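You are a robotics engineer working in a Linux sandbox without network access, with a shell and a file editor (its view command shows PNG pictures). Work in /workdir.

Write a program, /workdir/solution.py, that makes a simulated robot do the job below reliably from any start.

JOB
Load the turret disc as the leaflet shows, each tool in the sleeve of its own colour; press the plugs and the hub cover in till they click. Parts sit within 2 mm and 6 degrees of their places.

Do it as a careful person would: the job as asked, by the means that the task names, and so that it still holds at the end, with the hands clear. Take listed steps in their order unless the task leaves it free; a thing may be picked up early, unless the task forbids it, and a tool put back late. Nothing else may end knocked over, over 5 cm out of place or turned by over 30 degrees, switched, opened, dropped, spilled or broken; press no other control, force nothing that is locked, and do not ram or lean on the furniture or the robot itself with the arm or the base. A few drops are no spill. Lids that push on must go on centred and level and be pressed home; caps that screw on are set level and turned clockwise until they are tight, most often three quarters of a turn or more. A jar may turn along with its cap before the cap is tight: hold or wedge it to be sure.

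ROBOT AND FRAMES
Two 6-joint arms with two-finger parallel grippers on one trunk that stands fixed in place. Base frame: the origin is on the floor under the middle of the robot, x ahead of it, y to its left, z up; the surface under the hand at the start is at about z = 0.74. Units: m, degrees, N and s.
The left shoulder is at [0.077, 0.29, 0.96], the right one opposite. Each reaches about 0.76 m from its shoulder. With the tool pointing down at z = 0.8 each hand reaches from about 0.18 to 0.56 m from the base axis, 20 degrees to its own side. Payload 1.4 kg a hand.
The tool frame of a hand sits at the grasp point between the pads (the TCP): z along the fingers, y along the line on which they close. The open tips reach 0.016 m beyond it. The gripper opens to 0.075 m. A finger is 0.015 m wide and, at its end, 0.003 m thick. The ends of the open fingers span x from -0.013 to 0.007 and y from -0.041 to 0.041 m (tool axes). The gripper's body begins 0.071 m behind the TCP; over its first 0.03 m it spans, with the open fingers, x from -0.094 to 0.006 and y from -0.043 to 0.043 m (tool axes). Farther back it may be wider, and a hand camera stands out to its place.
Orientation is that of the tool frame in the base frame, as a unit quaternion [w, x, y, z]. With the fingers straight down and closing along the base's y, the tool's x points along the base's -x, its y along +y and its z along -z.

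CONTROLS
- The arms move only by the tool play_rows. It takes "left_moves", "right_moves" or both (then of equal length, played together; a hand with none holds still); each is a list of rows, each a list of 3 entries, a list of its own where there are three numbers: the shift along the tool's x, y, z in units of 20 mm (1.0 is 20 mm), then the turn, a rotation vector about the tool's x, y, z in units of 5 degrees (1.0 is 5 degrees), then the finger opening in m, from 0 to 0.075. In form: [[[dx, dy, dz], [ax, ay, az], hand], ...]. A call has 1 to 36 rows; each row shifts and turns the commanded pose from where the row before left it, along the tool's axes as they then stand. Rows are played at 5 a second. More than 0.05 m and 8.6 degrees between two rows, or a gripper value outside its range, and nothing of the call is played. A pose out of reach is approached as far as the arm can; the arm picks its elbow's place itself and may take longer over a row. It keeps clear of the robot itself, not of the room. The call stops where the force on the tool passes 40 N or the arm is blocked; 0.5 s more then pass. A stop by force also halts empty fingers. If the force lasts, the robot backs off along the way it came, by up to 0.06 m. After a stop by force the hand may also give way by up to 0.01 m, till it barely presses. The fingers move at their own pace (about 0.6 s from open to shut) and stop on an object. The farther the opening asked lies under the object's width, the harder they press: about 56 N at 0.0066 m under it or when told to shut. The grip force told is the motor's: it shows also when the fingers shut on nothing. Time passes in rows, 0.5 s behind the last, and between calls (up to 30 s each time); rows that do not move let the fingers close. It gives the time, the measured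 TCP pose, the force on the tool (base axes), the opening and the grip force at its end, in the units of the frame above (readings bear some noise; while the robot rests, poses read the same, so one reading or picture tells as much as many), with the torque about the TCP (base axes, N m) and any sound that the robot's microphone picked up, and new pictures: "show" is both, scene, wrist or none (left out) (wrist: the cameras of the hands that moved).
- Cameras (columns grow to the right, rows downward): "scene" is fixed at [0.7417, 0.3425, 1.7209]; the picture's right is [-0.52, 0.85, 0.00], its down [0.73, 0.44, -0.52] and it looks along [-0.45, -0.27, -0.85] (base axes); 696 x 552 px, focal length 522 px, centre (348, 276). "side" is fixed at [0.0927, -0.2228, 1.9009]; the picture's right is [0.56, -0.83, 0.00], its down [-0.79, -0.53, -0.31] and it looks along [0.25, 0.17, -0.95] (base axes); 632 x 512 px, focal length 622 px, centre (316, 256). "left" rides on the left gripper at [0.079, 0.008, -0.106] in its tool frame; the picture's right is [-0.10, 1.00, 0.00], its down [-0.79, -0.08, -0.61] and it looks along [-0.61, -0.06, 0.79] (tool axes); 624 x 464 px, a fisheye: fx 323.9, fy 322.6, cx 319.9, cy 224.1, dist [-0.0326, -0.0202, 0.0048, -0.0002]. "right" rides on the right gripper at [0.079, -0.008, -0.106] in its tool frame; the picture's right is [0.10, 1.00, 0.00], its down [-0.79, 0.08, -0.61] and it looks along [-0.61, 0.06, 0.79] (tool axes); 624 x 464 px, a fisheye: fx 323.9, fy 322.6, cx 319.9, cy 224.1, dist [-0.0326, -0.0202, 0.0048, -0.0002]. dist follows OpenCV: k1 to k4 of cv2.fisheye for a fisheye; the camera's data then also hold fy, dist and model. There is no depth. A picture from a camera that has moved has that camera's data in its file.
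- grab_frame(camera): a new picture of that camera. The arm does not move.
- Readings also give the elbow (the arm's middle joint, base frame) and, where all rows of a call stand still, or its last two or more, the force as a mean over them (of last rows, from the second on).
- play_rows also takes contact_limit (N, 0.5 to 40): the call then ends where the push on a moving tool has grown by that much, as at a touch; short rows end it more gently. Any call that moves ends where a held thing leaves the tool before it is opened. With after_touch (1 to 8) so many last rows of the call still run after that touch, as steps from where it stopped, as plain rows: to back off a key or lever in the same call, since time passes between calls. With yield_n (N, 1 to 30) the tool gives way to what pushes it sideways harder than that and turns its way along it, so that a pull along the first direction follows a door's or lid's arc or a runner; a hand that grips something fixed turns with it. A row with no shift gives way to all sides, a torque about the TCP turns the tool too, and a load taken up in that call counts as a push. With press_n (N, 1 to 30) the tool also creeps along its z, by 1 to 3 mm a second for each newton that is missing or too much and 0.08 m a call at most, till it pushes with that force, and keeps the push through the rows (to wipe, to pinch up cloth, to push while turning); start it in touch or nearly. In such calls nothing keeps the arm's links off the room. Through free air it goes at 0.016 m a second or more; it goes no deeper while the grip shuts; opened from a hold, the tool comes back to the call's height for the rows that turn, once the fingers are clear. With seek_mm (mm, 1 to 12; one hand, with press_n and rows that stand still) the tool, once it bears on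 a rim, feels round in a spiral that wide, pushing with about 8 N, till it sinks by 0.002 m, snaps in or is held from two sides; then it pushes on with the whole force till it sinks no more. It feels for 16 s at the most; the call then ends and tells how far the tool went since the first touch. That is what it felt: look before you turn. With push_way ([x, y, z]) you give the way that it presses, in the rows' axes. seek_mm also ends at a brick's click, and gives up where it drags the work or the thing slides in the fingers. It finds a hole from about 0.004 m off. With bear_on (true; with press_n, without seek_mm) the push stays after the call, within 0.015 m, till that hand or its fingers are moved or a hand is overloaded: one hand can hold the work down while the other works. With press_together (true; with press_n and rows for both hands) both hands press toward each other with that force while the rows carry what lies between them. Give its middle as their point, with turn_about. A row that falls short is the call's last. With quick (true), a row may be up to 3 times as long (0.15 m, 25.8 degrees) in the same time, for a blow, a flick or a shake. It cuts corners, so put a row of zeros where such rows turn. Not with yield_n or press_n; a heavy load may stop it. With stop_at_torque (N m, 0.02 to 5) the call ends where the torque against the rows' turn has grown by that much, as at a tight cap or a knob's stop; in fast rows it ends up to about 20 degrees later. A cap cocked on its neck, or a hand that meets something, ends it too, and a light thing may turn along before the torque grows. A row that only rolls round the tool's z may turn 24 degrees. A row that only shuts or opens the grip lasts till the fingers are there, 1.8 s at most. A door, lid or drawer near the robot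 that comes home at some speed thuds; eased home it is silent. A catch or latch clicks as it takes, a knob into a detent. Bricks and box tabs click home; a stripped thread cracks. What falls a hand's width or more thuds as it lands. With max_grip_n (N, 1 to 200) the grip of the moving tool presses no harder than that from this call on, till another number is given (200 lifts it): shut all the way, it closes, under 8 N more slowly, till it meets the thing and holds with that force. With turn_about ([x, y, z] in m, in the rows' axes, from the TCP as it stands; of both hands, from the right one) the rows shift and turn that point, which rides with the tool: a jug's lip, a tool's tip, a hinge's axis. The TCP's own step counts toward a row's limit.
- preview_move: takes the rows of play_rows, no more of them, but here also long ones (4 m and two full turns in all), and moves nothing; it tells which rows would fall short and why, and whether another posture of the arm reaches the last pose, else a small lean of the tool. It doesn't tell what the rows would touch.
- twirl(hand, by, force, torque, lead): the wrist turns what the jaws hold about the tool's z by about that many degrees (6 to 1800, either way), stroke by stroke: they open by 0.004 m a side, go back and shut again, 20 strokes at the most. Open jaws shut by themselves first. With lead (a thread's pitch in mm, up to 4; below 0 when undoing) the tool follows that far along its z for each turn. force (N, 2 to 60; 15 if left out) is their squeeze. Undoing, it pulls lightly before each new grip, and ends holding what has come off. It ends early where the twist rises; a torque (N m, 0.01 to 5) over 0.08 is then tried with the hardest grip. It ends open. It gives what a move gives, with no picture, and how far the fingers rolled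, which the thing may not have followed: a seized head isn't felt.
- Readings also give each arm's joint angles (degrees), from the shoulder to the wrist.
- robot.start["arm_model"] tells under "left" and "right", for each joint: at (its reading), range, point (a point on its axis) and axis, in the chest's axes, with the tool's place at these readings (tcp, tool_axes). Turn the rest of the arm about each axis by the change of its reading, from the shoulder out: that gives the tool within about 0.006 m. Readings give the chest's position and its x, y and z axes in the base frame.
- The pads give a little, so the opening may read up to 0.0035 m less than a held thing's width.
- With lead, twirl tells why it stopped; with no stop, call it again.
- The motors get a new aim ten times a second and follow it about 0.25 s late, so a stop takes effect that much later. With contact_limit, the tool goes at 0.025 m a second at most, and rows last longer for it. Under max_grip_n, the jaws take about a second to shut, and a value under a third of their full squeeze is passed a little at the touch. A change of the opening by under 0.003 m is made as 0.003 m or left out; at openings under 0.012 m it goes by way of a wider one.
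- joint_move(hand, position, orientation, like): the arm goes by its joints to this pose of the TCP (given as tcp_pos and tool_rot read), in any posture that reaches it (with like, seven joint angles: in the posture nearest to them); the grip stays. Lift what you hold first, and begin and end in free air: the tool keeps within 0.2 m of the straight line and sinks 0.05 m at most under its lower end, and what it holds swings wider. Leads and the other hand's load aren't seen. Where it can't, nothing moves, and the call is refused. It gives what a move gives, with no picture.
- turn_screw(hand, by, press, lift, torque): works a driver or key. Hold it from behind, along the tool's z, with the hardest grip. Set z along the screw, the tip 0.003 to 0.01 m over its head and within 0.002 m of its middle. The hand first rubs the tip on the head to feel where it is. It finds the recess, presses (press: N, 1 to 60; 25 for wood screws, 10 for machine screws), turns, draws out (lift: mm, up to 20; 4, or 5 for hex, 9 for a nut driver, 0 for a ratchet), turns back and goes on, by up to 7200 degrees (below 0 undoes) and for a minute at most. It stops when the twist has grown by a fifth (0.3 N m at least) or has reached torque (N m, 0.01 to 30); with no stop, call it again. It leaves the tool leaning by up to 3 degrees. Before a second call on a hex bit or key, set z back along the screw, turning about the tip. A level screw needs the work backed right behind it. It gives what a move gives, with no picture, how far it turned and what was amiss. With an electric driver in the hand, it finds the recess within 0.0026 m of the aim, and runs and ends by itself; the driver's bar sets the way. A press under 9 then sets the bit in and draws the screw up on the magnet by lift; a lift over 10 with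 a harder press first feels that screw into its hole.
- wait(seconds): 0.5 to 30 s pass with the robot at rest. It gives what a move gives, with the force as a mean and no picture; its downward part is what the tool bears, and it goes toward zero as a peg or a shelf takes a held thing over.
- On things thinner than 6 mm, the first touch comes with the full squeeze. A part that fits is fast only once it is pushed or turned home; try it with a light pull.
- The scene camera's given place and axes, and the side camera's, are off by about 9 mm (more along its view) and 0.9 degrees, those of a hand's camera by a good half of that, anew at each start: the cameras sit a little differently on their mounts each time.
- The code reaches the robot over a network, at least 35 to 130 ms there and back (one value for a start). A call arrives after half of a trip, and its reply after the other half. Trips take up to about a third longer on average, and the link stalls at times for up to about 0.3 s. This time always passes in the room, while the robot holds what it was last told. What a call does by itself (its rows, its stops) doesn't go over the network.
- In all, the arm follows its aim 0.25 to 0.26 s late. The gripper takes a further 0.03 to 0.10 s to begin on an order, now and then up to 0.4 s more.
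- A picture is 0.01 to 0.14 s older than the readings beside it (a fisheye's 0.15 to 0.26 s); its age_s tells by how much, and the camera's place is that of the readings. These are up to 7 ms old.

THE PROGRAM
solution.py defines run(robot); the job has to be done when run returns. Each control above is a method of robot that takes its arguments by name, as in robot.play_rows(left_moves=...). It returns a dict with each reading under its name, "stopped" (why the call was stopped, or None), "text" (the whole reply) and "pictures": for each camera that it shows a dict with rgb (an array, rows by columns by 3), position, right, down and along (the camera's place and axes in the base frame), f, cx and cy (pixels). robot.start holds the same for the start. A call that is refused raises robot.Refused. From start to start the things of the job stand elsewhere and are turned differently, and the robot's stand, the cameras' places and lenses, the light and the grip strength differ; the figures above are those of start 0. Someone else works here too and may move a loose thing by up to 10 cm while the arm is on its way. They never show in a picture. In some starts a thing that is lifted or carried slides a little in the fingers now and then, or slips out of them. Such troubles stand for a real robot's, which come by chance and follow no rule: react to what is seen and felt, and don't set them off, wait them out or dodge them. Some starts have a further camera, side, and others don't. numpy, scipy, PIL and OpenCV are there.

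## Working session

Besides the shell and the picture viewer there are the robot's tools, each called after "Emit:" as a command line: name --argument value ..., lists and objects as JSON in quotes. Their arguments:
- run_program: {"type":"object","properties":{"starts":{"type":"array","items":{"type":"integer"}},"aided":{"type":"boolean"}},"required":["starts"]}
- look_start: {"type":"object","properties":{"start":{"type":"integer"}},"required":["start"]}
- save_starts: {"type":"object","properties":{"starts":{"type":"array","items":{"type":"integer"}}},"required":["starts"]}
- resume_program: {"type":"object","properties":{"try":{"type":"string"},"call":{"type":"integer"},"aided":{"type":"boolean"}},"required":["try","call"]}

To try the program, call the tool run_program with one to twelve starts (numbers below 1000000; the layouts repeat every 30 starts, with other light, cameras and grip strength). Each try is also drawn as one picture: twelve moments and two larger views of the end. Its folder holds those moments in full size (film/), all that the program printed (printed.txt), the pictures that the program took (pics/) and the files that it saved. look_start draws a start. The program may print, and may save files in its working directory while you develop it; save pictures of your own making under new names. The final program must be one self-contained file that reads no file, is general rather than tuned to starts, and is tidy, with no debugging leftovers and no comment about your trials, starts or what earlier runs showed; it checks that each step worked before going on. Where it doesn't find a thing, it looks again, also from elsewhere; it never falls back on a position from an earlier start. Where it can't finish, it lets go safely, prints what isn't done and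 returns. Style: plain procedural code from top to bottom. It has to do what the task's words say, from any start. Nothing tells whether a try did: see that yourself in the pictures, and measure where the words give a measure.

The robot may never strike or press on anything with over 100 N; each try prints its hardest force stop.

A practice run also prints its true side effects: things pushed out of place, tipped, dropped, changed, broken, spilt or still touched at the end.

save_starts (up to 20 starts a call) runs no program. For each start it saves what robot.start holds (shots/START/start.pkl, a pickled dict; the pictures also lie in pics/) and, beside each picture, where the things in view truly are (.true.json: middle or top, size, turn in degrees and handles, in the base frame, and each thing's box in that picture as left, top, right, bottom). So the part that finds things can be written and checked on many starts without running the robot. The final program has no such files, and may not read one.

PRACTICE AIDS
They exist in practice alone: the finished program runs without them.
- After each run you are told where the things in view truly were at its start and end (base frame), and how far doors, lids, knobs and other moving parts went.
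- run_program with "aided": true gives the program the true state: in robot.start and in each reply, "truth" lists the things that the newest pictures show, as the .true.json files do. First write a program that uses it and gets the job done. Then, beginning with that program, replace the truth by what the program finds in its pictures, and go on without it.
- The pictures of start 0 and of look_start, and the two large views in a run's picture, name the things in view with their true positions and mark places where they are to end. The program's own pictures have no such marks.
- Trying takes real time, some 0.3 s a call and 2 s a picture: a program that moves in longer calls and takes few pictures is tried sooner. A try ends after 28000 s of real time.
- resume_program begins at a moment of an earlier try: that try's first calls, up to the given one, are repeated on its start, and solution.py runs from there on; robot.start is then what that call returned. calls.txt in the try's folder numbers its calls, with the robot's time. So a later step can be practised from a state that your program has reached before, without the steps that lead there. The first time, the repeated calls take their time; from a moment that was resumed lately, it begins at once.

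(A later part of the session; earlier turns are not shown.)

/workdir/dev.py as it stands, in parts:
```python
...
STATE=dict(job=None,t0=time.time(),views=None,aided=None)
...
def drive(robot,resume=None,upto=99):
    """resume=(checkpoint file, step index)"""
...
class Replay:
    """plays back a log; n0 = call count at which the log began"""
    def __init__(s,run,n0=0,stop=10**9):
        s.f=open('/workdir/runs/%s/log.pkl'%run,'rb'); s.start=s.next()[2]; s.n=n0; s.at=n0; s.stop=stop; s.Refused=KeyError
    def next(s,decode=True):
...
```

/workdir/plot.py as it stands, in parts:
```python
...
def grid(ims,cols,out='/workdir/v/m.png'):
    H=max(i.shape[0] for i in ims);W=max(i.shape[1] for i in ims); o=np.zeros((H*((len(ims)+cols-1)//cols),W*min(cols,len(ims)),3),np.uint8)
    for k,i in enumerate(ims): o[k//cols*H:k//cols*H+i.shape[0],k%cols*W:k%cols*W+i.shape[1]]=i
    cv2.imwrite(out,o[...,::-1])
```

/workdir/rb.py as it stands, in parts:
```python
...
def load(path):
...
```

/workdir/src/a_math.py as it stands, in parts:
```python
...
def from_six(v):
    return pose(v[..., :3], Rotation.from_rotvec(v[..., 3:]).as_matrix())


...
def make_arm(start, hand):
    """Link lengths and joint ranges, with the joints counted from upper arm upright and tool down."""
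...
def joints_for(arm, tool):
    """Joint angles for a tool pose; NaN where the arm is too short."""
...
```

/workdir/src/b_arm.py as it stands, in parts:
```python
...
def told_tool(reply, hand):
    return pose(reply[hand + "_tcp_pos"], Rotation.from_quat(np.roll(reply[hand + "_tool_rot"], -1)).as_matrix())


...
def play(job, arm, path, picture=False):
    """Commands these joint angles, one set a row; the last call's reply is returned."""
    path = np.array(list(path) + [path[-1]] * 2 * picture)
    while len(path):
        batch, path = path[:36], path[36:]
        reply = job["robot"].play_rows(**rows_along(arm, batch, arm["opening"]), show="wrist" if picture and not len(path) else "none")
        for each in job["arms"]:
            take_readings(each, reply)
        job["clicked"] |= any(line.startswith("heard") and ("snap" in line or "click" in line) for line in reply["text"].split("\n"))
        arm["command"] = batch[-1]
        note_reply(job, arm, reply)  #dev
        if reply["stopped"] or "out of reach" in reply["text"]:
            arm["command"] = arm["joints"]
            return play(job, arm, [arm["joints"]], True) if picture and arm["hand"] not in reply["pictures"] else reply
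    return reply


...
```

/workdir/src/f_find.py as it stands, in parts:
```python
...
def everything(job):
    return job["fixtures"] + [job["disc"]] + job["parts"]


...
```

Emit:
run_program --starts '[2,8]' --aided true

```text
start 2: the program ran to its end; ended at 637 s after 564 calls; force stops 0; side effects: none; picture: runs/024_start2/film.png
truly, at the start (base frame, m): tool holder middle [0.266, 0.206, 0.775], turned 137.0 degrees; red reducing sleeve middle [0.323, -0.292, 0.758], turned -100.0 degrees; spotting drill middle [0.49, -0.458, 0.786], turned -90.0 degrees; tool holder middle [0.526, 0.385, 0.775], turned 64.0 degrees; blue reducing sleeve middle [0.258, -0.284, 0.758], turned 35.0 degrees; twist drill middle [0.49, -0.296, 0.798], turned -90.0 degrees; tool holder middle [0.505, 0.12, 0.781], turned 176.0 degrees; green reducing sleeve middle [0.373, -0.219, 0.758], turned 10.0 degrees; reamer middle [0.49, -0.404, 0.794], turned -90.0 degrees; tool holder middle [0.347, 0.217, 0.775], turned -19.0 degrees; white reducing sleeve middle [0.416, -0.542, 0.758], turned 113.0 degrees; countersink middle [0.544, -0.119, 0.782], turned -149.0 degrees; tool holder middle [0.349, 0.131, 0.775], turned -119.0 degrees; orange reducing sleeve middle [0.568, -0.4, 0.758], turned -159.0 degrees; bar stop middle [0.567, -0.312, 0.778], turned -114.0 degrees; blanking plug middle [0.261, 0.318, 0.753], turned 0.0 degrees
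truly, at the end (base frame, m): tool holder middle [0.37, -0.11, 0.799], turned -134.0 degrees; red reducing sleeve middle [0.323, -0.292, 0.758], turned -100.0 degrees; spotting drill middle [0.49, -0.458, 0.786], turned -90.0 degrees; tool holder middle [0.515, -0.05, 0.799], turned 0.0 degrees; blue reducing sleeve middle [0.37, -0.11, 0.826], turned 34.0 degrees; twist drill middle [0.49, -0.296, 0.798], turned -90.0 degrees; tool holder middle [0.345, -0.05, 0.799], turned 180.0 degrees; green reducing sleeve middle [0.49, -0.11, 0.826], turned 69.0 degrees; reamer middle [0.49, -0.404, 0.794], turned -90.0 degrees; tool holder middle [0.43, 0.035, 0.799], turned 90.0 degrees; white reducing sleeve middle [0.416, -0.542, 0.758], turned 113.0 degrees; countersink middle [0.544, -0.119, 0.782], turned -149.0 degrees; tool holder middle [0.49, -0.11, 0.799], turned -45.0 degrees; orange reducing sleeve middle [0.568, -0.4, 0.758], turned -159.0 degrees; bar stop middle [0.567, -0.312, 0.778], turned -114.0 degrees; blanking plug middle [0.261, 0.318, 0.753], turned 0.0 degrees
/workdir/src/d_vision.py:32: RuntimeWarning: invalid value encountered in cast
  return valid[np.clip(at[..., 1], 0, valid.shape[0] - 1).astype(int), np.clip(at[..., 0], 0, valid.shape[1] - 1).astype(int)] > 0

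start 8: the program ran to its end; ended at 616 s after 363 calls; force stops 0; side effects: none; picture: runs/024_start8/film.png
truly, at the start (base frame, m): tool holder middle [0.521, 0.237, 0.775], turned 143.0 degrees; red reducing sleeve middle [0.476, -0.264, 0.758], turned -72.0 degrees; spotting drill middle [0.428, -0.341, 0.786], turned -91.0 degrees; tool holder middle [0.457, 0.468, 0.775], turned 166.0 degrees; blue reducing sleeve middle [0.286, -0.357, 0.758], turned 29.0 degrees; twist drill middle [0.429, -0.179, 0.798], turned -91.0 degrees; tool holder middle [0.421, 0.221, 0.781], turned -168.0 degrees; green reducing sleeve middle [0.202, -0.101, 0.758], turned -51.0 degrees; reamer middle [0.428, -0.287, 0.794], turned -91.0 degrees; tool holder middle [0.282, 0.473, 0.775], turned 109.0 degrees; white reducing sleeve middle [0.52, -0.182, 0.758], turned -117.0 degrees; countersink middle [0.491, 0.158, 0.782], turned 84.0 degrees; tool holder middle [0.588, 0.317, 0.775], turned 21.0 degrees; orange reducing sleeve middle [0.495, -0.111, 0.758], turned 112.0 degrees; bar stop middle [0.203, -0.011, 0.778], turned -96.0 degrees; blanking plug middle [0.187, 0.06, 0.753], turned -2.0 degrees
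truly, at the end (base frame, m): tool holder middle [0.38, 0.135, 0.799], turned 91.0 degrees; red reducing sleeve middle [0.476, -0.264, 0.758], turned -72.0 degrees; spotting drill middle [0.428, -0.341, 0.786], turned -91.0 degrees; tool holder middle [0.44, -0.01, 0.799], turned -45.0 degrees; blue reducing sleeve middle [0.286, -0.357, 0.758], turned 29.0 degrees; twist drill middle [0.429, -0.179, 0.798], turned -91.0 degrees; tool holder middle [0.32, -0.01, 0.799], turned -136.0 degrees; green reducing sleeve middle [0.202, -0.101, 0.758], turned -51.0 degrees; reamer middle [0.428, -0.287, 0.794], turned -91.0 degrees; tool holder middle [0.465, 0.05, 0.799], turned 0.0 degrees; white reducing sleeve middle [0.52, -0.182, 0.758], turned -117.0 degrees; countersink middle [0.491, 0.158, 0.782], turned 84.0 degrees; tool holder middle [0.588, 0.317, 0.775], turned 21.0 degrees; orange reducing sleeve middle [0.495, -0.111, 0.758], turned 112.0 degrees; bar stop middle [0.203, -0.011, 0.778], turned -96.0 degrees; blanking plug middle [0.187, 0.06, 0.753], turned -2.0 degrees
/workdir/src/d_vision.py:32: RuntimeWarning: invalid value encountered in cast
  return valid[np.clip(at[..., 1], 0, valid.shape[0] - 1).astype(int), np.clip(at[..., 0], 0, valid.shape[1] - 1).astype(int)] > 0
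```

```bash
cd /workdir; head -120 runs/024_start2/out.txt; wc -l runs/024*/out.txt; tail -n 12 runs/024*/out.txt
```

```text
  22 missing []
  22 STEP 0 cover None sim 53 real 71 cpu 26
  24 PLAN cover None right c0.2 lean2 j456 -69,0,1>-34,0,6 gap8 at (294.2 -383.4 740.0)
  24 travel right 1 0 1 6
  25   observe (-0.5 -0.5 -1.0) [-0.2 -0.1 -0.1] 0.72 635
  25   confirm (0.3 -0.1 0.0) 0.78 0.85 seen 0.93
  26   observe (0.0 0.1 0.1) [0.1 0.3 -0.1] 0.57 335
  26   confirm (-6.0 1.4 -0.0) -0.87 0.13 seen 0.87
  26 LOST cover
  26 travel right 6 0 1 6
  28   observe (0.9 -2.1 -0.4) [-0.2 -0.3 -0.1] 0.75 543
  28 travel right 1 0 1 6
  29   observe (0.8 -0.1 -0.8) [-0.0 0.1 -0.1] 0.75 940
  29 travel right 1 0 1 6
  30   observe (0.0 -0.5 -0.9) [0.0 0.1 -0.1] 0.75 1149
  30 travel right 1 0 1 6
  31   observe (0.8 -1.1 -0.9) [-0.1 -0.0 -0.0] 0.74 846
  33 PLAN cover None right c0.2 lean2 j456 -67,0,-20>-34,0,6 gap8 at (326.0 -342.5 740.0)
  33 travel right 1 0 1 6
  34   observe (-0.3 -0.9 -0.8) [-0.1 -0.2 -0.1] 0.72 614
  34   confirm (0.0 -0.2 0.0) 0.79 0.85 seen 0.94
  35   observe (0.1 1.2 -0.1) [0.2 0.7 -0.0] 0.71 326
  35   confirm (-0.1 -0.1 -0.0) 0.76 0.82 seen 0.86
  38   down (1.6 -0.6 3.4)
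  40   shut (-0.9 0.0 -0.9) width 52.9
  41 travel right 7 0 1 6
  43   observe (-0.5 0.4 0.8) [0.1 -0.1 -0.2] 0.80 539
  43   grip (0.2 0.5 0.0) [0.2 1.0 -0.1] ['0.83']
  45   observe (0.3 -0.8 -0.2) [-0.1 0.1 0.1] 0.80 525
  45   grip (0.3 0.5 -0.2) [0.2 1.2 -0.0] ['0.83']
  49   dip (-0.4 -2.2 2.8) (1.0 -0.2 -2.3)
  50   push (-0.4 -0.5 -8.6)
  51     ! None heard: snap
  51   press 12 (-0.1 0.1 -2.6) True
  54   observe (-0.3 -0.2 -0.4) [0.0 -0.1 -0.0] 0.80 615
  54   seated? (0.2 -0.3 -0.3) [0.6 0.7 -0.0] 0.85 0.52
  54 STEP 1 plug 5 sim 130 real 129 cpu 28
  56   not allowed left c0.5 lean8 j456 -72,0,4>-20,5,47 gap8 at (328.5 347.3 740.1)
  58   not allowed left c0.5 lean8 j456 -72,-1,-9>-20,5,47 gap8 at (328.5 347.3 740.1)
  60   not allowed left c0.5 lean8 j456 -72,2,17>-20,5,47 gap8 at (328.5 347.3 740.1)
  62   not allowed left c0.5 lean8 j456 -72,-3,-23>-20,5,47 gap8 at (328.5 347.3 740.1)
  64   not allowed left c0.6 lean8 j456 -71,4,31>-20,5,47 gap8 at (328.5 347.3 740.1)
  66   not allowed left c0.6 lean8 j456 -71,-5,-37>-20,5,47 gap8 at (328.5 347.3 740.1)
  68   not allowed left c0.6 lean8 j456 -70,5,46>-20,5,47 gap8 at (328.5 347.3 740.1)
  70   not allowed left c0.7 lean8 j456 -69,-6,-52>-20,5,47 gap8 at (328.5 347.3 740.1)
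  72   not allowed left c0.7 lean8 j456 -68,6,60>-20,5,47 gap8 at (328.5 347.3 740.1)
  74   not allowed left c0.7 lean14 j456 -80,0,4>-38,0,4 gap8 at (328.5 347.3 740.1)
  76   not allowed left c0.7 lean14 j456 -80,-2,-10>-38,0,4 gap8 at (328.5 347.3 740.1)
  78   not allowed left c0.8 lean2 j456 -64,0,3>-16,-2,-81 gap8 at (328.5 347.3 740.1)
  80   not allowed left c0.8 lean2 j456 -64,0,-9>-16,-2,-81 gap8 at (328.5 347.3 740.1)
  82   not allowed left c0.8 lean8 j456 -73,7,64>-20,5,47 gap8 at (248.7 315.6 740.1)
  84   not allowed left c0.8 lean2 j456 -64,0,16>-16,-2,-81 gap8 at (328.5 347.3 740.1)
  86   not allowed left c0.8 lean14 j456 -80,4,18>-38,0,4 gap8 at (328.5 347.3 740.1)
  88   not allowed left c0.8 lean2 j456 -64,-1,-22>-16,-2,-81 gap8 at (328.5 347.3 740.1)
  90   not allowed left c0.8 lean8 j456 -68,-7,-66>-20,5,47 gap8 at (328.5 347.3 740.1)
  92   not allowed left c0.8 lean14 j456 -79,-6,-25>-38,0,4 gap8 at (328.5 347.3 740.1)
  94   not allowed left c0.8 lean2 j456 -64,0,30>-16,-2,-81 gap8 at (328.5 347.3 740.1)
  96   not allowed left c0.8 lean2 j456 -64,-1,-35>-16,-2,-81 gap8 at (328.5 347.3 740.1)
  98   not allowed left c0.8 lean14 j456 -78,7,33>-38,0,4 gap8 at (328.5 347.3 740.1)
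 100   not allowed left c0.9 lean8 j456 -66,7,75>-20,5,47 gap8 at (328.5 347.3 740.1)
 102   not allowed left c0.9 lean8 j456 -72,-8,-74>-20,5,47 gap8 at (248.7 315.6 740.1)
 104   not allowed left c0.9 lean2 j456 -65,1,43>-16,-2,-81 gap8 at (328.5 347.3 740.1)
 106   not allowed left c0.9 lean14 j456 -77,-9,-39>-38,0,4 gap8 at (328.5 347.3 740.1)
 108   not allowed left c0.9 lean8 j456 -71,7,78>-20,5,47 gap8 at (248.7 315.6 740.1)
 110   not allowed left c0.9 lean2 j456 -65,-1,-49>-16,-2,-81 gap8 at (328.5 347.3 740.1)
 112   not allowed left c0.9 lean8 j456 -66,-8,-81>-20,5,47 gap8 at (328.5 347.3 740.1)
 114   not allowed left c0.9 lean14 j456 -75,10,48>-38,0,4 gap8 at (328.5 347.3 740.1)
 116   not allowed left c0.9 lean2 j456 -65,1,57>-16,-2,-81 gap8 at (328.5 347.3 740.1)
 118   not allowed left c1.0 lean2 j456 -71,1,59>-16,-2,-81 gap8 at (248.7 315.6 740.1)
 120   not allowed left c1.0 lean2 j456 -65,-2,-63>-16,-2,-81 gap8 at (328.5 347.3 740.1)
 122   not allowed left c1.0 lean14 j456 -74,-11,-54>-38,0,4 gap8 at (328.5 347.3 740.1)
 124   not allowed left c1.0 lean8 j456 -70,-8,-89>-20,5,47 gap8 at (248.7 315.6 740.1)
 126   not allowed left c1.0 lean8 j456 -65,7,90>-20,5,47 gap8 at (328.5 347.3 740.1)
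 128   not allowed left c1.0 lean8 j456 -74,-7,-60>-20,5,47 gap8 at (248.7 315.6 740.1)
 130   not allowed left c1.0 lean2 j456 -71,-2,-69>-16,-2,-81 gap8 at (248.7 315.6 740.1)
 132   not allowed left c1.1 lean2 j456 -65,1,71>-16,-2,-81 gap8 at (328.5 347.3 740.1)
 134   not allowed left c1.1 lean2 j456 -71,1,73>-16,-2,-81 gap8 at (248.7 315.6 740.1)
Not done: plug 5
 134 STEP 2 plug 2 sim 130 real 166 cpu 47
 136   not allowed left c3.2 lean26 j456 -89,-18,-43>-51,1,4 gap8 at (328.5 347.3 740.1)
 138   not allowed left c3.3 lean26 j456 -96,9,20>-51,1,4 gap8 at (328.5 347.3 740.1)
 140 PLAN plug 2 right c3.3 lean2 j456 -61,1,41>-42,0,2 gap8 at (239.1 -34.1 740.2)
 140 travel right 3 0 1 6
 142   observe (-0.1 -0.7 -0.7) [0.1 0.1 -0.1] 0.81 736
 142   confirm (0.0 0.1 -0.0) 0.89 0.84 seen 0.87
 143   observe (-0.8 1.4 1.0) [-0.0 -0.1 -0.3] 0.76 411
 143   confirm (-0.1 0.3 -0.0) 0.87 0.80 seen 0.78
 146   down (0.8 0.3 3.1)
 148   shut (1.0 -1.5 -0.1) width 20.6
 149 travel right 7 0 1 6
 151   observe (-0.1 -0.7 -0.3) [-0.2 -0.0 -0.0] 0.78 628
 151   grip (-0.2 0.5 -2.0) [-0.3 2.8 0.0] ['0.80']
 153   observe (-0.3 0.8 -0.4) [0.1 0.0 -0.1] 0.78 522
 153   grip (-0.3 0.6 -2.0) [-0.0 2.8 -0.0] ['0.81']
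 154   dip (0.2 -0.0 3.9) (-0.5 0.6 -7.1)
 155   press 12 (-1.1 0.5 -0.7) False
 156     ! None heard: snap
 156   press 20 (-0.9 0.8 -3.2) True
 159   observe (-0.0 -0.5 -0.3) [0.1 0.0 0.1] 0.78 533
 159   seated? (-0.4 0.8 -0.8) [-0.6 -0.2 -0.0] 0.83 0.89
 159 STEP 3 plug 7 sim 186 real 198 cpu 49
 161   not allowed left c0.6 lean2 j456 -65,-2,-77>-36,0,-1 gap8 at (328.5 347.3 740.1)
 163   not allowed left c0.6 lean-4 j456 -56,0,3>-25,0,-1 gap8 at (328.5 347.3 740.1)
 165   not allowed left c0.6 lean-4 j456 -65,0,-4>-25,0,-1 gap8 at (248.7 315.6 740.1)
 167   not allowed left c0.6 lean-4 j456 -65,0,7>-25,0,-1 gap8 at (248.7 315.6 740.1)
 169   not allowed left c0.6 lean-4 j456 -56,0,-8>-25,0,-1 gap8 at (328.5 347.3 740.1)
 171   not allowed left c0.6 lean-4 j456 -65,0,-15>-25,0,-1 gap8 at (248.7 315.6 740.1)
 173   not allowed left c0.6 lean-4 j456 -57,-1,16>-25,0,-1 gap8 at (328.5 347.3 740.1)
 175   not allowed left c0.6 lean-4 j456 -65,-1,18>-25,0,-1 gap8 at (248.7 315.6 740.1)
 177   not allowed left c0.6 lean-4 j456 -57,1,-21>-25,0,-1 gap8 at (328.5 347.3 740.1)
 179   not allowed left c0.6 lean-4 j456 -66,1,-27>-25,0,-1 gap8 at (248.7 315.6 740.1)
 181   not allowed left c0.6 lean-4 j456 -58,-2,28>-25,0,-1 gap8 at (328.5 347.3 740.1)
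 183   not allowed left c0.6 lean2 j456 -71,-2,-83>-36,0,-1 gap8 at (248.7 315.6 740.1)
 185   not allowed left c0.6 lean-4 j456 -66,-2,30>-25,0,-1 gap8 at (248.7 315.6 740.1)
 187   not allowed left c0.7 lean-4 j456 -58,1,-33>-25,0,-1 gap8 at (328.5 347.3 740.1)
 189   not allowed left c0.7 lean2 j456 -66,1,86>-36,0,-1 gap8 at (328.5 347.3 740.1)
 191   not allowed left c0.7 lean-4 j456 -59,-2,41>-25,0,-1 gap8 at (328.5 347.3 740.1)
 193   not allowed left c0.7 lean-4 j456 -68,-2,42>-25,0,-1 gap8 at (248.7 315.6 740.1)
 195   not allowed left c0.7 lean2 j456 -71,-2,-55>-36,0,-1 gap8 at (248.7 315.6 740.1)
 197   not allowed left c0.7 lean-4 j456 -60,2,-46>-25,0,-1 gap8 at (328.5 347.3 740.1)
  414 runs/024_start2/out.txt
  369 runs/024_start8/out.txt
  783 total
==> runs/024_start2/out.txt <==
    result = fit(copies, [view], scene, spread, reach, frame)
  File "/workdir/src/d_vision.py", line 99, in fit
    found = [find_edges(view, things, [t for t in others + view["hand"] if not any(t is u for u in things)], width) for view in views]
             ~~~~~~~~~~^^^^^^^^^^^^^^^^^^^^^^^^^^^^^^^^^^^^^^^^^^^^^^^^^^^^^^^^^^^^^^^^^^^^^^^^^^^^^^^^^^^^^^^^^^^^
  File "/workdir/src/d_vision.py", line 62, in find_edges
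    keep &= is_valid(view, pixels(view, points))
            ~~~~~~~~^^^^^^^^^^^^^^^^^^^^^^^^^^^^
  File "/workdir/src/d_vision.py", line 32, in is_valid
    return valid[np.clip(at[..., 1], 0, valid.shape[0] - 1).astype(int), np.clip(at[..., 0], 0, valid.shape[1] - 1).astype(int)] > 0
           ~~~~~^^^^^^^^^^^^^^^^^^^^^^^^^^^^^^^^^^^^^^^^^^^^^^^^^^^^^^^^^^^^^^^^^^^^^^^^^^^^^^^^^^^^^^^^^^^^^^^^^^^^^^^^^^^^^^^^
IndexError: index -9223372036854775808 is out of bounds for axis 0 with size 464
 564 END sim 637 real 708 cpu 109

==> runs/024_start8/out.txt <==
    result = fit(copies, [view], scene, spread, reach, frame)
  File "/workdir/src/d_vision.py", line 99, in fit
    found = [find_edges(view, things, [t for t in others + view["hand"] if not any(t is u for u in things)], width) for view in views]
             ~~~~~~~~~~^^^^^^^^^^^^^^^^^^^^^^^^^^^^^^^^^^^^^^^^^^^^^^^^^^^^^^^^^^^^^^^^^^^^^^^^^^^^^^^^^^^^^^^^^^^^
  File "/workdir/src/d_vision.py", line 62, in find_edges
    keep &= is_valid(view, pixels(view, points))
            ~~~~~~~~^^^^^^^^^^^^^^^^^^^^^^^^^^^^
  File "/workdir/src/d_vision.py", line 32, in is_valid
    return valid[np.clip(at[..., 1], 0, valid.shape[0] - 1).astype(int), np.clip(at[..., 0], 0, valid.shape[1] - 1).astype(int)] > 0
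           ~~~~~^^^^^^^^^^^^^^^^^^^^^^^^^^^^^^^^^^^^^^^^^^^^^^^^^^^^^^^^^^^^^^^^^^^^^^^^^^^^^^^^^^^^^^^^^^^^^^^^^^^^^^^^^^^^^^^^
IndexError: index -9223372036854775808 is out of bounds for axis 0 with size 464
 363 END sim 616 real 598 cpu 80
```

```bash
cd /workdir; grep -v "not allowed\|travel\|observe\|confirm" runs/024_start2/out.txt | sed -n '20,150p' | cut -c1-170; tail -30 runs/024_start2/out.txt | head -18 | cut -c1-150
```

```text
 148   shut (1.0 -1.5 -0.1) width 20.6
 151   grip (-0.2 0.5 -2.0) [-0.3 2.8 0.0] ['0.80']
 153   grip (-0.3 0.6 -2.0) [-0.0 2.8 -0.0] ['0.81']
 154   dip (0.2 -0.0 3.9) (-0.5 0.6 -7.1)
 155   press 12 (-1.1 0.5 -0.7) False
 156     ! None heard: snap
 156   press 20 (-0.9 0.8 -3.2) True
 159   seated? (-0.4 0.8 -0.8) [-0.6 -0.2 -0.0] 0.83 0.89
 159 STEP 3 plug 7 sim 186 real 198 cpu 49
 213 PLAN plug 7 left c0.9 lean8 j456 -64,-8,-96>-46,-1,-1 gap8 at (328.5 347.3 740.1)
 219   down (-2.9 -0.4 0.7)
 221   shut (0.2 0.8 0.7) width 20.6
 224   grip (-0.5 -0.1 0.0) [-0.2 0.9 0.0] ['0.76']
 226   grip (-0.9 -0.2 0.4) [-0.1 2.0 0.0] ['0.74']
 230   dip (0.3 0.7 3.3) (3.0 -2.0 -0.0)
 231   push (2.4 -1.1 -1.5)
 232   grip (-1.0 -0.2 0.4) [-0.1 3.0 0.0] ['0.77']
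 232   seen (3.1 -1.6 -0.1)
 236   dip (-0.3 0.4 3.3) (0.5 -0.6 -4.1)
 237   press 12 (-0.3 0.3 -0.1) False
 238   press 20 (-0.6 0.2 -2.0) False
 239     ! None heard: snap
 239   press 28 (-3.2 2.5 -5.6) True
 242   seated? (0.1 -0.3 0.5) [1.2 0.0 0.0] 0.78 0.82
 242 STEP 4 holder 4 sim 249 real 270 cpu 59
 249 PLAN holder 4 left c3.8 lean8 j456 -40,-5,-36>-26,0,6 gap8 at (515.5 379.8 740.0) STAGED (260.0 -170.0)
 256   down (1.3 -0.2 6.4)
 258   shut (0.5 0.2 0.5) width 43.9
 261   grip (-0.2 -0.3 -0.3) [-0.4 -0.3 0.4] ['0.71']
 263   grip (-0.1 -0.3 -0.5) [-0.2 0.3 0.2] ['0.66', '0.56']
 277 PLAN holder 4 left c3.9 lean8 j456 -68,-2,-15>-58,-5,-30 gap8 at (254.0 204.3 740.3) STAGED (240.0 10.0)
 281   down (1.3 0.2 3.0)
 283   shut (0.4 0.1 0.6) width 43.9
 286   grip (-0.6 -0.3 0.5) [0.0 -0.3 0.2] ['0.72']
 288   grip (-0.6 -0.3 0.7) [0.0 0.2 0.2] ['0.69', '0.59']
 301 PLAN holder 4 right c3.9 lean-16 j456 -61,15,-73>-43,15,-112 gap8 at (260.7 -170.2 740.0)
 308   down (1.2 1.2 4.2)
 312   shut (-0.6 0.4 0.8) width 43.9
 315   grip (0.3 0.6 0.1) [0.6 0.7 -0.0] ['0.72']
 317   grip (0.4 0.5 -0.2) [0.5 0.5 -0.0] ['0.70', '0.60']
 321   dip (-2.4 0.8 1.7) (1.4 0.1 -6.4)
 322   slide (1.7 0.2 0.9)
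 325   seated? (0.4 0.2 0.7) [-0.0 0.0 -0.4] 0.79 0.69
 325 STEP 5 holder 3 sim 392 real 442 cpu 95
 327 PLAN holder 3 right c1.0 lean8 j456 -23,-7,-86>-39,3,17 gap8 at (336.8 127.9 740.2)
 334   down (-0.0 -0.9 4.3)
 338   shut (0.5 -1.4 -3.3) width 43.9
 341   grip (-0.2 0.5 0.5) [-0.3 0.5 -0.0] ['0.67', '0.57']
 343   grip (-0.1 0.6 -0.2) [-0.0 0.8 -0.1] ['0.65', '0.55']
 347   dip (-0.2 0.6 5.3) (0.9 1.0 -0.7)
 348   push (-3.2 -1.2 -36.7)
 349   slide (0.3 -0.5 0.4)
 352   seated? (-0.1 0.2 -0.2) [-0.2 0.2 0.2] 0.78 0.73
 352 STEP 6 holder 1 sim 433 real 488 cpu 97
 354 PLAN holder 1 right c0.9 lean2 j456 -51,-1,-56>-49,2,93 gap8 at (240.8 9.2 740.0)
 358   down (0.2 0.1 3.6)
 362   shut (-0.5 0.3 -0.3) width 43.9
 365   grip (-0.3 0.6 0.2) [0.3 -0.0 0.2] ['0.69', '0.59']
 367   grip (-0.2 0.5 0.2) [0.5 0.5 0.1] ['0.71']
 371   dip (-1.0 -2.5 3.3) (0.4 0.3 -4.7)
 372   slide (0.8 0.2 -1.1)
 375   seated? (0.0 0.2 0.5) [0.2 0.1 0.4] 0.78 0.78
 375 STEP 7 holder 6 sim 470 real 530 cpu 98
 381 PLAN holder 6 left c0.7 lean2 j456 -58,-2,-85>-30,0,33 gap8 at (334.9 213.7 740.3)
 389   down (1.8 -0.3 5.4)
 392   shut (-0.4 0.2 -0.6) width 43.9
 395   grip (-0.4 -0.4 0.5) [-0.0 0.3 0.5] ['0.70']
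 397   grip (-0.2 -0.3 -0.0) [-0.1 0.3 0.3] ['0.66', '0.56']
 401   dip (-0.4 -0.7 3.6) (0.6 -1.1 -1.6)
 402   push (-0.9 2.2 -28.6)
 403   slide (0.4 -0.6 0.6)
 406   seated? (0.0 -0.1 -0.2) [0.4 0.1 -0.0] 0.78 0.75
 406 STEP 8 holder 0 sim 520 real 587 cpu 100
 408 PLAN holder 0 left c0.9 lean2 j456 -30,-2,-67>-30,-2,-35 gap8 at (492.8 116.0 745.9)
 412   down (-0.4 0.9 1.0)
 415   shut (0.3 0.5 -0.5) width 43.9
 418   grip (0.1 -0.5 0.7) [0.3 -0.0 -0.7] ['0.69', '0.59']
 420   grip (0.5 -0.1 -0.2) [-0.4 0.0 -0.5] ['0.68', '0.58']
 424   dip (-0.4 -0.6 4.6) (-0.2 -0.7 -5.3)
 425   slide (0.2 -0.9 0.4)
 428   seated? (-0.0 -0.2 0.1) [-0.4 0.1 -0.4] 0.78 0.76
 428 STEP 9 white sleeve 4 sim 554 real 627 cpu 101
Not done: white sleeve 4
 508 STEP 10 green sleeve 3 sim 554 real 642 cpu 106
 517 PLAN green sleeve 3 right c0.3 lean8 j456 -66,-5,-44>-35,1,2 gap8 at (357.1 -222.6 740.0)
 523   down (1.6 0.2 3.2)
 527   shut (-0.2 -0.2 0.3) width 30.8
 530   grip (-0.4 0.5 1.0) [-0.0 -0.4 -0.0] ['0.72']
 532   grip (-0.1 0.5 0.6) [-0.0 0.5 -0.0] ['0.75']
 535   dip (-0.1 0.3 4.0) (-0.1 -0.3 -3.3)
 536   push (-2.9 -1.4 -28.5)
 537   slide (0.3 -0.4 -0.7)
 540   seated? (-0.0 -0.1 -0.5) [0.1 -0.3 0.0] 0.79 0.89
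 540 STEP 11 blue sleeve 1 sim 603 real 675 cpu 108
 542 PLAN blue sleeve 1 right c0.2 lean2 j456 -69,0,18>-40,0,-4 gap8 at (241.4 -286.6 740.1)
 545   down (-0.7 -0.0 2.3)
 547   shut (-0.5 -0.8 -1.2) width 31.1
 550   grip (-0.7 0.6 1.1) [0.0 -0.4 -0.0] ['0.76']
 552   grip (-0.8 0.7 1.1) [0.1 -0.5 -0.0] ['0.76']
 556   dip (0.1 -0.6 4.0) (0.8 -0.3 -3.7)
 557   slide (1.2 -0.1 -1.2)
 560   seated? (0.3 -0.2 -0.6) [0.1 -0.1 -0.0] 0.80 0.90
 560 STEP 12 orange sleeve 6 sim 632 real 704 cpu 109
 562 PLAN orange sleeve 6 right c0.3 lean8 j456 -32,0,-5>-25,0,0 gap8 at (552.3 -405.7 740.1)
Traceback (most recent call last):
  File "/workdir/dev.py", line 40, in drive
    try: lib.run(robot)
         ~~~~~~~^^^^^^^
  File "/workdir/src/l_job.py", line 60, in run
    if not do_step(job, name, station):
           ~~~~~~~^^^^^^^^^^^^^^^^^^^^
  File "/workdir/dev.py", line 37, in do_step
    return step(job,name,station)
  File "/workdir/src/l_job.py", line 38, in do_step
    if not pick(job, plan):
           ~~~~^^^^^^^^^^^
  File "/workdir/src/k_handle.py", line 24, in pick
    move, result = fitted(marks, view, others(job, *marks), [0.002] * 3 + [0.4 * DEG] * 3, 9, pose(view["tool"][:3, 3]))
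                   ~~~~~~^^^^^^^^^^^^^^^^^^^^^^^^^^^^^^^^^^^^^^^^^^^^^^^^^^^^^^^^^^^^^^^^^^^^^^^^^^^^^^^^^^^^^^^^^^^^^^^
  File "/workdir/src/j_look.py", line 8, in fitted
    result = fit(copies, [view], scene, spread, reach, frame)
  File "/workdir/src/d_vision.py", line 99, in fit
    found = [find_edges(view, things, [t for t in others + view["hand"] if not any(t is u for u in things)], width) for view in views]
             ~~~~~~~~~~^^^^^^^^^^^^^^^^^^^^^^^^^^^^^^^^^^^^^^^^^^^^^^^^^^^^^^^^^^^^^^^^^^^^^^^^^^^^^^^^^^^^^^^^^^^^
  File "/workdir/src/d_vision.py", line 62, in find_edges
    keep &= is_valid(view, pixels(view, points))
            ~~~~~~~~^^^^^^^^^^^^^^^^^^^^^^^^^^^^
  File "/workdir/src/d_vision.py", line 32, in is_valid
    return valid[np.clip(at[..., 1], 0, valid.shape[0] - 1).astype(int), np.clip(at[..., 0], 0, valid.shape[1] - 1).astype(int)] > 0
           ~~~~~^^^^^^^^^^^^^^^^^^^^^^^^^^^^^^^^^^^^^^^^^^^^^^^^^^^^^^^^^^^^^^^^^^^^^^^^^^^^^^^^^^^^^^^^^^^^^^^^^^^^^^^^^^^^^^^^
  File "/workdir/dev.py", line 40, in drive
    try: lib.run(robot)
         ~~~~~~~^^^^^^^
  File "/workdir/src/l_job.py", line 60, in run
    if not do_step(job, name, station):
           ~~~~~~~^^^^^^^^^^^^^^^^^^^^
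  File "/workdir/dev.py", line 37, in do_step
    return step(job,name,station)
  File "/workdir/src/l_job.py", line 38, in do_step
    if not pick(job, plan):
           ~~~~^^^^^^^^^^^
  File "/workdir/src/k_handle.py", line 24, in pick
    there = confirm(job, part, observe(job, arm, travel(job, arm, raised(part["pose"] @ grasp, over_top(part, grasp)), True)))
                               ~~~~~~~^^^^^^^^^^^^^^^^^^^^^^^^^^^^^^^^^^^^^^^^^^^^^^^^^^^^^^^^^^^^^^^^^^^^^^^^^^^^^^^^^^^^^^^
  File "/workdir/src/j_look.py", line 20, in observe
    move, result = fitted(marks, view, others(job, *marks), [0.002] * 3 + [0.4 * DEG] * 3, 9, pose(view["tool"][:3, 3]))
                   ~~~~~~^^^^^^^^^^^^^^^^^^^^^^^^^^^^^^^^^^^^^^^^^^^^^^^^^^^^^^^^^^^^^^^^^^^^^^^^^^^^^^^^^^^^^^^^^^^^^^^
  File "/workdir/src/j_look.py", line 8, in fitted
```

```bash
cd /workdir; export OMP_NUM_THREADS=1 OPENBLAS_NUM_THREADS=1; python - <<'E'
from lib import *
for k in (0,4,8,10,11,12):
    J=pickle.load(open('runs/024_start2/ck%02d.pkl'%k,'rb'))
    print(k,max(np.abs(t['pose'][:3,:3]@t['pose'][:3,:3].T-np.eye(3)).max() for t in everything(J)),[np.abs(a['nudge'][:3,:3]@a['nudge'][:3,:3].T-np.eye(3)).max() for a in J['arms']])
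E
cat > rp.py <<'E'
"""python rp.py run step [stopcall] : replays a logged run from a checkpoint"""
from dev import *
import dev
def rp(run,k,stop=10**9,upto=99,n0=0,quiet=False):
    import importlib
    STATE['views']=[]; saved=(lib.do_step,lib.survey); out=sys.stdout
    if quiet: sys.stdout=open('/dev/null','w')
    drive(Replay(run,n0,stop),resume=('/workdir/runs/%s/ck%02d.pkl'%(run,k),k) if k>=0 else None,upto=upto)
    lib.do_step,lib.survey=saved; sys.stdout=out
    return STATE['views']
if __name__=='__main__': rp(sys.argv[1],*map(int,sys.argv[2:]))
E
python - <<'E' 2>&1 | tail -12
import warnings; warnings.simplefilter('error')
from rp import *
rp('024_start2',12)
E
```

```text
0 2.6645352591003757e-15 [np.float64(0.0), np.float64(0.0)]
4 2.6645352591003757e-15 [np.float64(3.219646771412954e-15), np.float64(0.0)]
8 2.220446049250313e-15 [np.float64(2.220446049250313e-15), np.float64(0.0)]
10 2.220446049250313e-15 [np.float64(1.5543122344752192e-15), np.float64(0.0)]
11 2.220446049250313e-15 [np.float64(0.0), np.float64(2.220446049250313e-15)]
12 2.220446049250313e-15 [np.float64(0.0), np.float64(4.218847493575595e-15)]
    found = [find_edges(view, things, [t for t in others + view["hand"] if not any(t is u for u in things)], width) for view in views]
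             ~~~~~~~~~~^^^^^^^^^^^^^^^^^^^^^^^^^^^^^^^^^^^^^^^^^^^^^^^^^^^^^^^^^^^^^^^^^^^^^^^^^^^^^^^^^^^^^^^^^^^^
  File "/workdir/src/d_vision.py", line 62, in find_edges
    keep &= is_valid(view, pixels(view, points))
            ~~~~~~~~^^^^^^^^^^^^^^^^^^^^^^^^^^^^
  File "/workdir/src/d_vision.py", line 32, in is_valid
    return valid[np.clip(at[..., 1], 0, valid.shape[0] - 1).astype(int), np.clip(at[..., 0], 0, valid.shape[1] - 1).astype(int)] > 0
                 ~~~~~~~~~~~~~~~~~~~~~~~~~~~~~~~~~~~~~~~~~~~~~~~~~^^^^^
RuntimeWarning: invalid value encountered in cast
 564 END sim 637 real 0 cpu 1
Exception ignored in: <_io.FileIO name='/workdir/runs/024_start2/log.pkl' mode='rb' closefd=True>
ResourceWarning: unclosed file <_io.BufferedReader name='/workdir/runs/024_start2/log.pkl'>
```

```bash
cd /workdir; export OMP_NUM_THREADS=1 OPENBLAS_NUM_THREADS=1; python - <<'E' 2>&1 | tail -22
from rp import *
import lib
o=lib.observe
def ob(job,arm,reply):
    print(arm['joints']/DEG, arm['command']/DEG, told_tool(reply,arm['hand'])[:3,3], reply['text'][-400:]); raise EOFError
lib.observe=ob
rp('024_start2',12)
E
```

```text
 560 STEP 12 orange sleeve 6 sim 0 real 0 cpu 0
 562 PLAN orange sleeve 6 right c0.3 lean8 j456 -32,0,-5>-25,0,0 gap8 at (552.3 -405.7 740.1)
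 562 travel right 2 0 1 6
[-11.845     nan     nan     nan   0.023  -4.703] [-11.77   64.59  -62.932 -15.11   -0.161  -5.063] [ 0.585 -0.406  0.896] .2, 1.3, -1.5]
right_mean force: [-9.7, 1.85, -0.7]
right_moment: [-0.11, -0.43, 0.07]
right_width: 0.0479
right_gripper_force: 0.1
right_joint angles: [-11.8, 65.4, 0.0, 22.6, 73.8, 90.0, 4.7]
right_elbow: [0.315, -0.353, 1.07]
right joints allow a turn about the tool's z of: [110.0, -120.0]
chest position: [-0.0001, -0.0001, 0.9601]
chest axes: [[1.0, 0.0, 0.0], [0.0, 1.0, 0.0], [0.0, 0.0, 1.0]]
 564 END sim 637 real 0 cpu 1
```

```bash
cd /workdir; export OMP_NUM_THREADS=1 OPENBLAS_NUM_THREADS=1; cat plot.py | head -30; cat > t24.py <<'E'
from lib import *
def moves(runs):
    out=[]
    for run in runs:
        f=open('runs/%s/log.pkl'%run,'rb'); st=pickle.load(f)[2]; A={h:make_arm(st,h) for h in HANDS}; aim={h:told_tool(st,h) for h in HANDS}; q={h:joints_for(A[h],aim[h]) for h in HANDS}; c=dict(q)
        while True:
            try: n,kw,r=pickle.load(f)
            except EOFError: break
            if n!='play_rows': continue
            for h in HANDS:
                if h+'_moves' in kw:
                    for d,t,w in kw[h+'_moves']: aim[h]=aim[h]@from_six(np.r_[np.array(d)*0.02,np.array(t)*5*DEG])
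                    q1=joints_for(A[h],told_tool(r,h)); c1=joints_for(A[h],aim[h])
                    if r['stopped'] or 'out of reach' in r['text']: aim[h]=told_tool(r,h); c1=q1
                    else: out.append((q[h],c[h],q1,c1,len(kw[h+'_moves']),r[h+'_width'],h=='left',run))
                    q[h],c[h]=q1,c1
    return out
if __name__=='__main__':
    M=moves(sys.argv[1:]); q0,c0,q1,c1=[np.array([m[k] for m in M])/DEG for k in range(4)]
    ok=(np.abs(c1-q1).max(1)<1.6)&(np.abs(c0-q0).max(1)<1.6)&(np.abs(c1-q1)[:,1]<0.8); ims=[]
    for j in range(6):
        im=np.full((330,420,3),255,np.uint8); cv2.line(im,(210,0),(210,330),(200,200,200)); cv2.line(im,(0,165),(420,165),(200,200,200))
        for k in np.nonzero(ok)[0]:
            x=c1[k,j]-q0[k,j]; y=c1[k,j]-q1[k,j]; xs=np.sign(x)*(min(abs(x),1.5)*100+np.log(max(abs(x),1.5)/1.5)*14)
            cv2.circle(im,(int(210+xs),int(165-y*150)),2,(255,0,0) if M[k][6] else (0,0,255),-1)
        cv2.putText(im,'j%d lag vs asked move'%(j+1),(3,12),0,0.45,(0,0,0)); ims.append(im)
    grid(ims,3)
E
python t24.py 024_start2 024_start8
```

```text
import numpy as np, cv2
COL=[(200,0,0),(0,140,0),(0,0,220),(200,120,0),(160,0,160),(0,150,150),(0,0,0)]
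def panel(series,title='',W=300,H=220,lim=None,line=False):
    im=np.full((H,W,3),255,np.uint8); X=np.concatenate([s[0] for s in series]); Y=np.concatenate([s[1] for s in series])
    x0,x1,y0,y1=lim or (np.nanmin(X),np.nanmax(X)+1e-9,np.nanmin(Y),np.nanmax(Y)+1e-9)
    f=lambda x,y:(int(8+(x-x0)/(x1-x0)*(W-16)),int(H-8-(y-y0)/(y1-y0)*(H-28)))
    cv2.line(im,f(x0,0),f(x1,0),(200,200,200)); cv2.line(im,f(0,y0),f(0,y1),(200,200,200)); cv2.rectangle(im,(0,0),(W-1,H-1),(150,150,150))
    for k,(x,y) in enumerate(series):
        p=[f(a,b) for a,b in zip(x,y) if np.isfinite(a+b)]
        for q in p: cv2.circle(im,q,2,COL[k%7],-1)
        if line: cv2.polylines(im,[np.array(p)],False,COL[k%7])
    cv2.putText(im,'%s x%.3g..%.3g y%.3g..%.3g'%(title,x0,x1,y0,y1),(3,13),0,0.36,(0,0,0)); return im
def grid(ims,cols,out='/workdir/v/m.png'):
    H=max(i.shape[0] for i in ims);W=max(i.shape[1] for i in ims); o=np.zeros((H*((len(ims)+cols-1)//cols),W*min(cols,len(ims)),3),np.uint8)
    for k,i in enumerate(ims): o[k//cols*H:k//cols*H+i.shape[0],k%cols*W:k%cols*W+i.shape[1]]=i
    cv2.imwrite(out,o[...,::-1])
```

View /workdir/v/m.png

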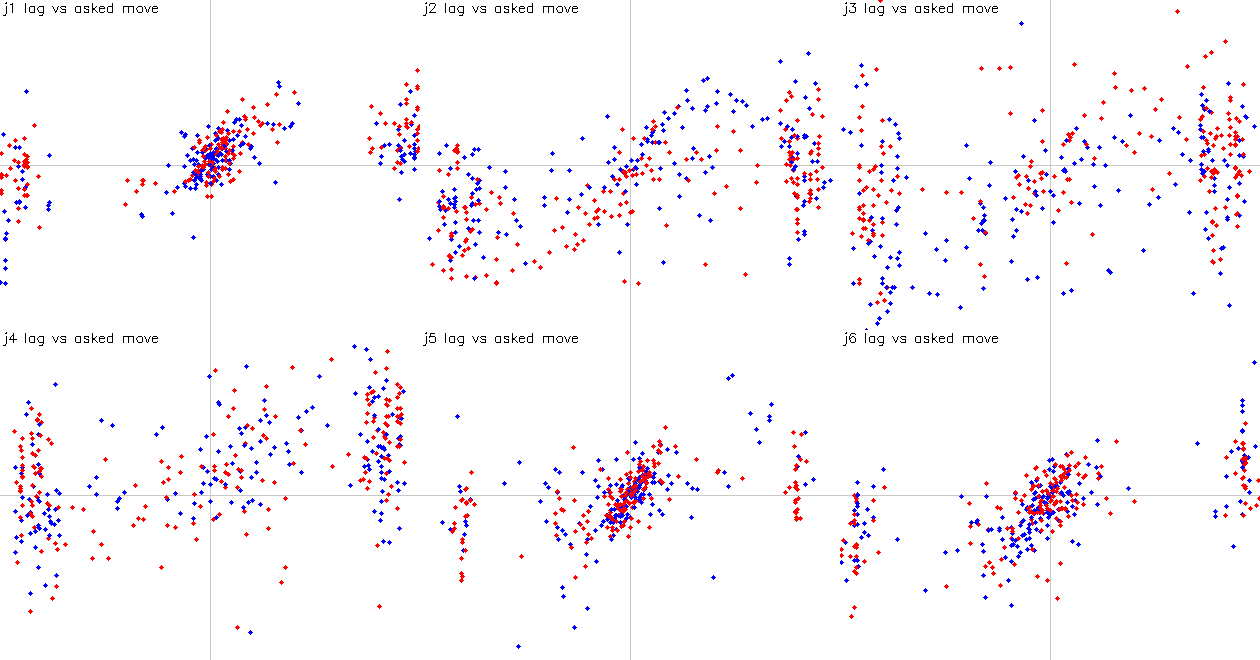

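```bash
cd /workdir; export OMP_NUM_THREADS=1 OPENBLAS_NUM_THREADS=1; python - <<'E'
from t24 import *
M=moves(['024_start2'])
k0=[i for i,m in enumerate(M) if m[5]<0.045 and m[5]>0.043 and not m[6]][0]
for q0,c0,q1,c1,n,w,l,_ in M[k0-8:k0+22]:
    print(n,'%.0f'%(w*1000),'dc',((c1-c0)/DEG).round(2),'dq',((q1-q0)/DEG).round(2),'lag',((c1-q1)/DEG).round(2))
E
```

```text
14 60 dc [ 56.74  -3.21  42.13 -33.95  15.86 -70.75] dq [ 55.79  -3.08  41.67 -33.33  15.97 -70.01] lag [ 0.49 -0.43  0.31 -0.28  0.1  -0.57]
7 60 dc [ 0.4   5.81  3.94 -9.65 -0.01 -0.16] dq [ 0.48  5.09  4.35 -9.99  0.12 -0.55] lag [ 0.41  0.3  -0.09  0.06 -0.02 -0.18]
3 60 dc [ 0.27  0.4  -0.17  0.01  0.01 -0.21] dq [ 0.13  1.03 -0.33  0.22 -0.11  0.35] lag [ 0.55 -0.34  0.06 -0.15  0.1  -0.74]
3 60 dc [ 0.15 -0.71  0.28 -0.27  0.09 -0.51] dq [ 0.18 -0.39  0.19 -0.39  0.18 -0.61] lag [ 0.52 -0.66  0.16 -0.03  0.01 -0.64]
5 60 dc [ 0.05  5.55  2.76 -8.46 -0.09  0.02] dq [ 0.3   5.1   2.56 -8.25 -0.13 -0.39] lag [ 0.27 -0.21  0.36 -0.24  0.05 -0.23]
3 60 dc [-0.24  0.84  0.33 -0.73  0.05  0.4 ] dq [-0.05  0.58  0.85 -1.44  0.01 -0.11] lag [ 0.08  0.04 -0.17  0.47  0.09  0.27]
3 60 dc [-0.24  0.25 -0.52  0.71  0.04  0.51] dq [-0.2   0.59 -0.43  0.71  0.04  0.73] lag [ 0.04 -0.29 -0.26  0.46  0.09  0.05]
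3 60 dc [-0.24 -0.33 -0.09 -0.    0.   -0.23] dq [-0.05 -0.3  -0.3   0.24 -0.15 -0.27] lag [-0.15 -0.32 -0.05  0.22  0.24  0.08]
1 44 dc [0. 0. 0. 0. 0. 0.] dq [-0.05  0.08 -0.14  0.27  0.16  0.18] lag [-0.1  -0.4   0.1  -0.05  0.08 -0.1 ]
4 44 dc [ 0.11 -2.16 -1.17  3.7   0.01  0.17] dq [-0.06 -1.39 -0.53  2.49 -1.25  0.33] lag [ 0.07 -1.17 -0.54  1.16  1.34 -0.25]
7 44 dc [ -0.36 -14.04 -14.19  29.01  -1.38   0.55] dq [ -0.35 -14.46 -13.41  28.62  -1.77   0.51] lag [ 0.06 -0.74 -1.32  1.55  1.73 -0.21]
11 44 dc [  7.63  44.4  -61.53   4.65   1.31 -40.4 ] dq [  7.45  44.87 -61.3    6.14   1.02 -40.31] lag [ 0.24 -1.22 -1.56  0.05  2.02 -0.3 ]
6 44 dc [  0.63   1.52   9.78 -11.74  -0.84  -0.5 ] dq [ 0.51  1.66  7.05 -9.52  0.38 -0.39] lag [ 0.36 -1.36  1.17 -2.17  0.8  -0.42]
5 44 dc [ 0.37 -1.2   1.59 -2.76  0.8  -0.42] dq [ 0.49 -1.3   2.62 -3.38  0.14 -0.6 ] lag [ 0.23 -1.25  0.14 -1.54  1.46 -0.24]
3 44 dc [-0.13  0.65 -1.73  1.13  0.71  0.21] dq [ 0.11  0.07 -0.15  0.05 -0.02 -0.12] lag [-0.01 -0.68 -1.43 -0.47  2.19  0.09]
3 44 dc [-0.26  0.36 -1.06  0.68  0.83  0.35] dq [-0.26  0.76 -1.18  0.84  0.63  0.17] lag [-0.02 -1.08 -1.32 -0.63  2.39  0.26]
3 44 dc [-0.25 -0.4   0.12 -0.16  0.2   0.18] dq [-0.11 -0.24  0.35 -0.29  0.3   0.55] lag [-0.16 -1.25 -1.54 -0.5   2.3  -0.11]
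5 44 dc [ 0.02  0.72  1.51 -2.24 -0.   -0.02] dq [-0.24  0.58  0.95 -2.12  0.06  0.07] lag [ 0.1  -1.11 -0.99 -0.62  2.24 -0.2 ]
6 44 dc [ 0.05  2.5   3.28 -5.81 -0.   -0.05] dq [ 0.25  2.2   2.82 -5.03  0.08 -0.09] lag [-0.1  -0.81 -0.53 -1.39  2.16 -0.16]
4 44 dc [ 0.25  0.59  0.8   1.64 -2.39 -0.25] dq [-0.08 -0.39  0.93 -0.72 -0.   -0.6 ] lag [ 0.23  0.16 -0.66  0.97 -0.23  0.18]
1 53 dc [0. 0. 0. 0. 0. 0.] dq [ 0.06 -0.08  0.16  0.41 -0.07  0.17] lag [ 0.17  0.25 -0.82  0.56 -0.16  0.01]
8 53 dc [-0.08 -3.02 -5.02  8.07  0.01  0.07] dq [-0.09 -2.5  -5.3   8.33 -0.06  0.25] lag [ 0.18 -0.27 -0.54  0.3  -0.1  -0.17]
3 60 dc [-0.2  -0.89 -1.97  3.41  0.19  0.18] dq [ 0.04 -0.93 -1.7   3.09 -0.09 -0.05] lag [-0.06 -0.23 -0.82  0.62  0.18  0.06]
13 60 dc [ 35.38  19.04 -39.49  23.76 -22.75  26.35] dq [ 35.24  18.26 -39.75  22.82 -22.38  26.45] lag [ 0.07  0.55 -0.56  1.56 -0.18 -0.04]
7 60 dc [ 0.09  1.56  5.95 -6.38  0.15  0.28] dq [ 0.19  1.4   7.46 -5.87 -0.16  0.16] lag [-0.03  0.7  -2.06  1.05  0.12  0.08]
3 60 dc [-0.09  0.09 -0.75  0.1   0.21  0.03] dq [-0.05  0.85 -2.84  0.9   0.38  0.11] lag [-0.07 -0.06  0.03  0.25 -0.04  0.01]
3 60 dc [-0.09 -0.8   2.16 -0.79 -0.14 -0.08] dq [-0.12 -0.59  2.62 -0.94 -0.01 -0.06] lag [-0.05 -0.27 -0.43  0.41 -0.18 -0.02]
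3 60 dc [-0.09 -0.21 -0.47  0.16 -0.14 -0.02] dq [ 0.01 -0.65  0.06  0.04 -0.54  0.02] lag [-0.15  0.18 -0.95  0.53  0.23 -0.06]
5 60 dc [ 0.07  0.11  7.3  -7.4  -0.   -0.06] dq [ 0.02  0.13  7.07 -7.28  0.14 -0.03] lag [-0.11  0.15 -0.73  0.41  0.08 -0.1 ]
3 60 dc [-0.03  0.5   0.   -0.38  0.26 -0.08] dq [-0.12 -0.23  0.76 -0.9   0.38  0.12] lag [-0.02  0.88 -1.48  0.93 -0.03 -0.3 ]
```

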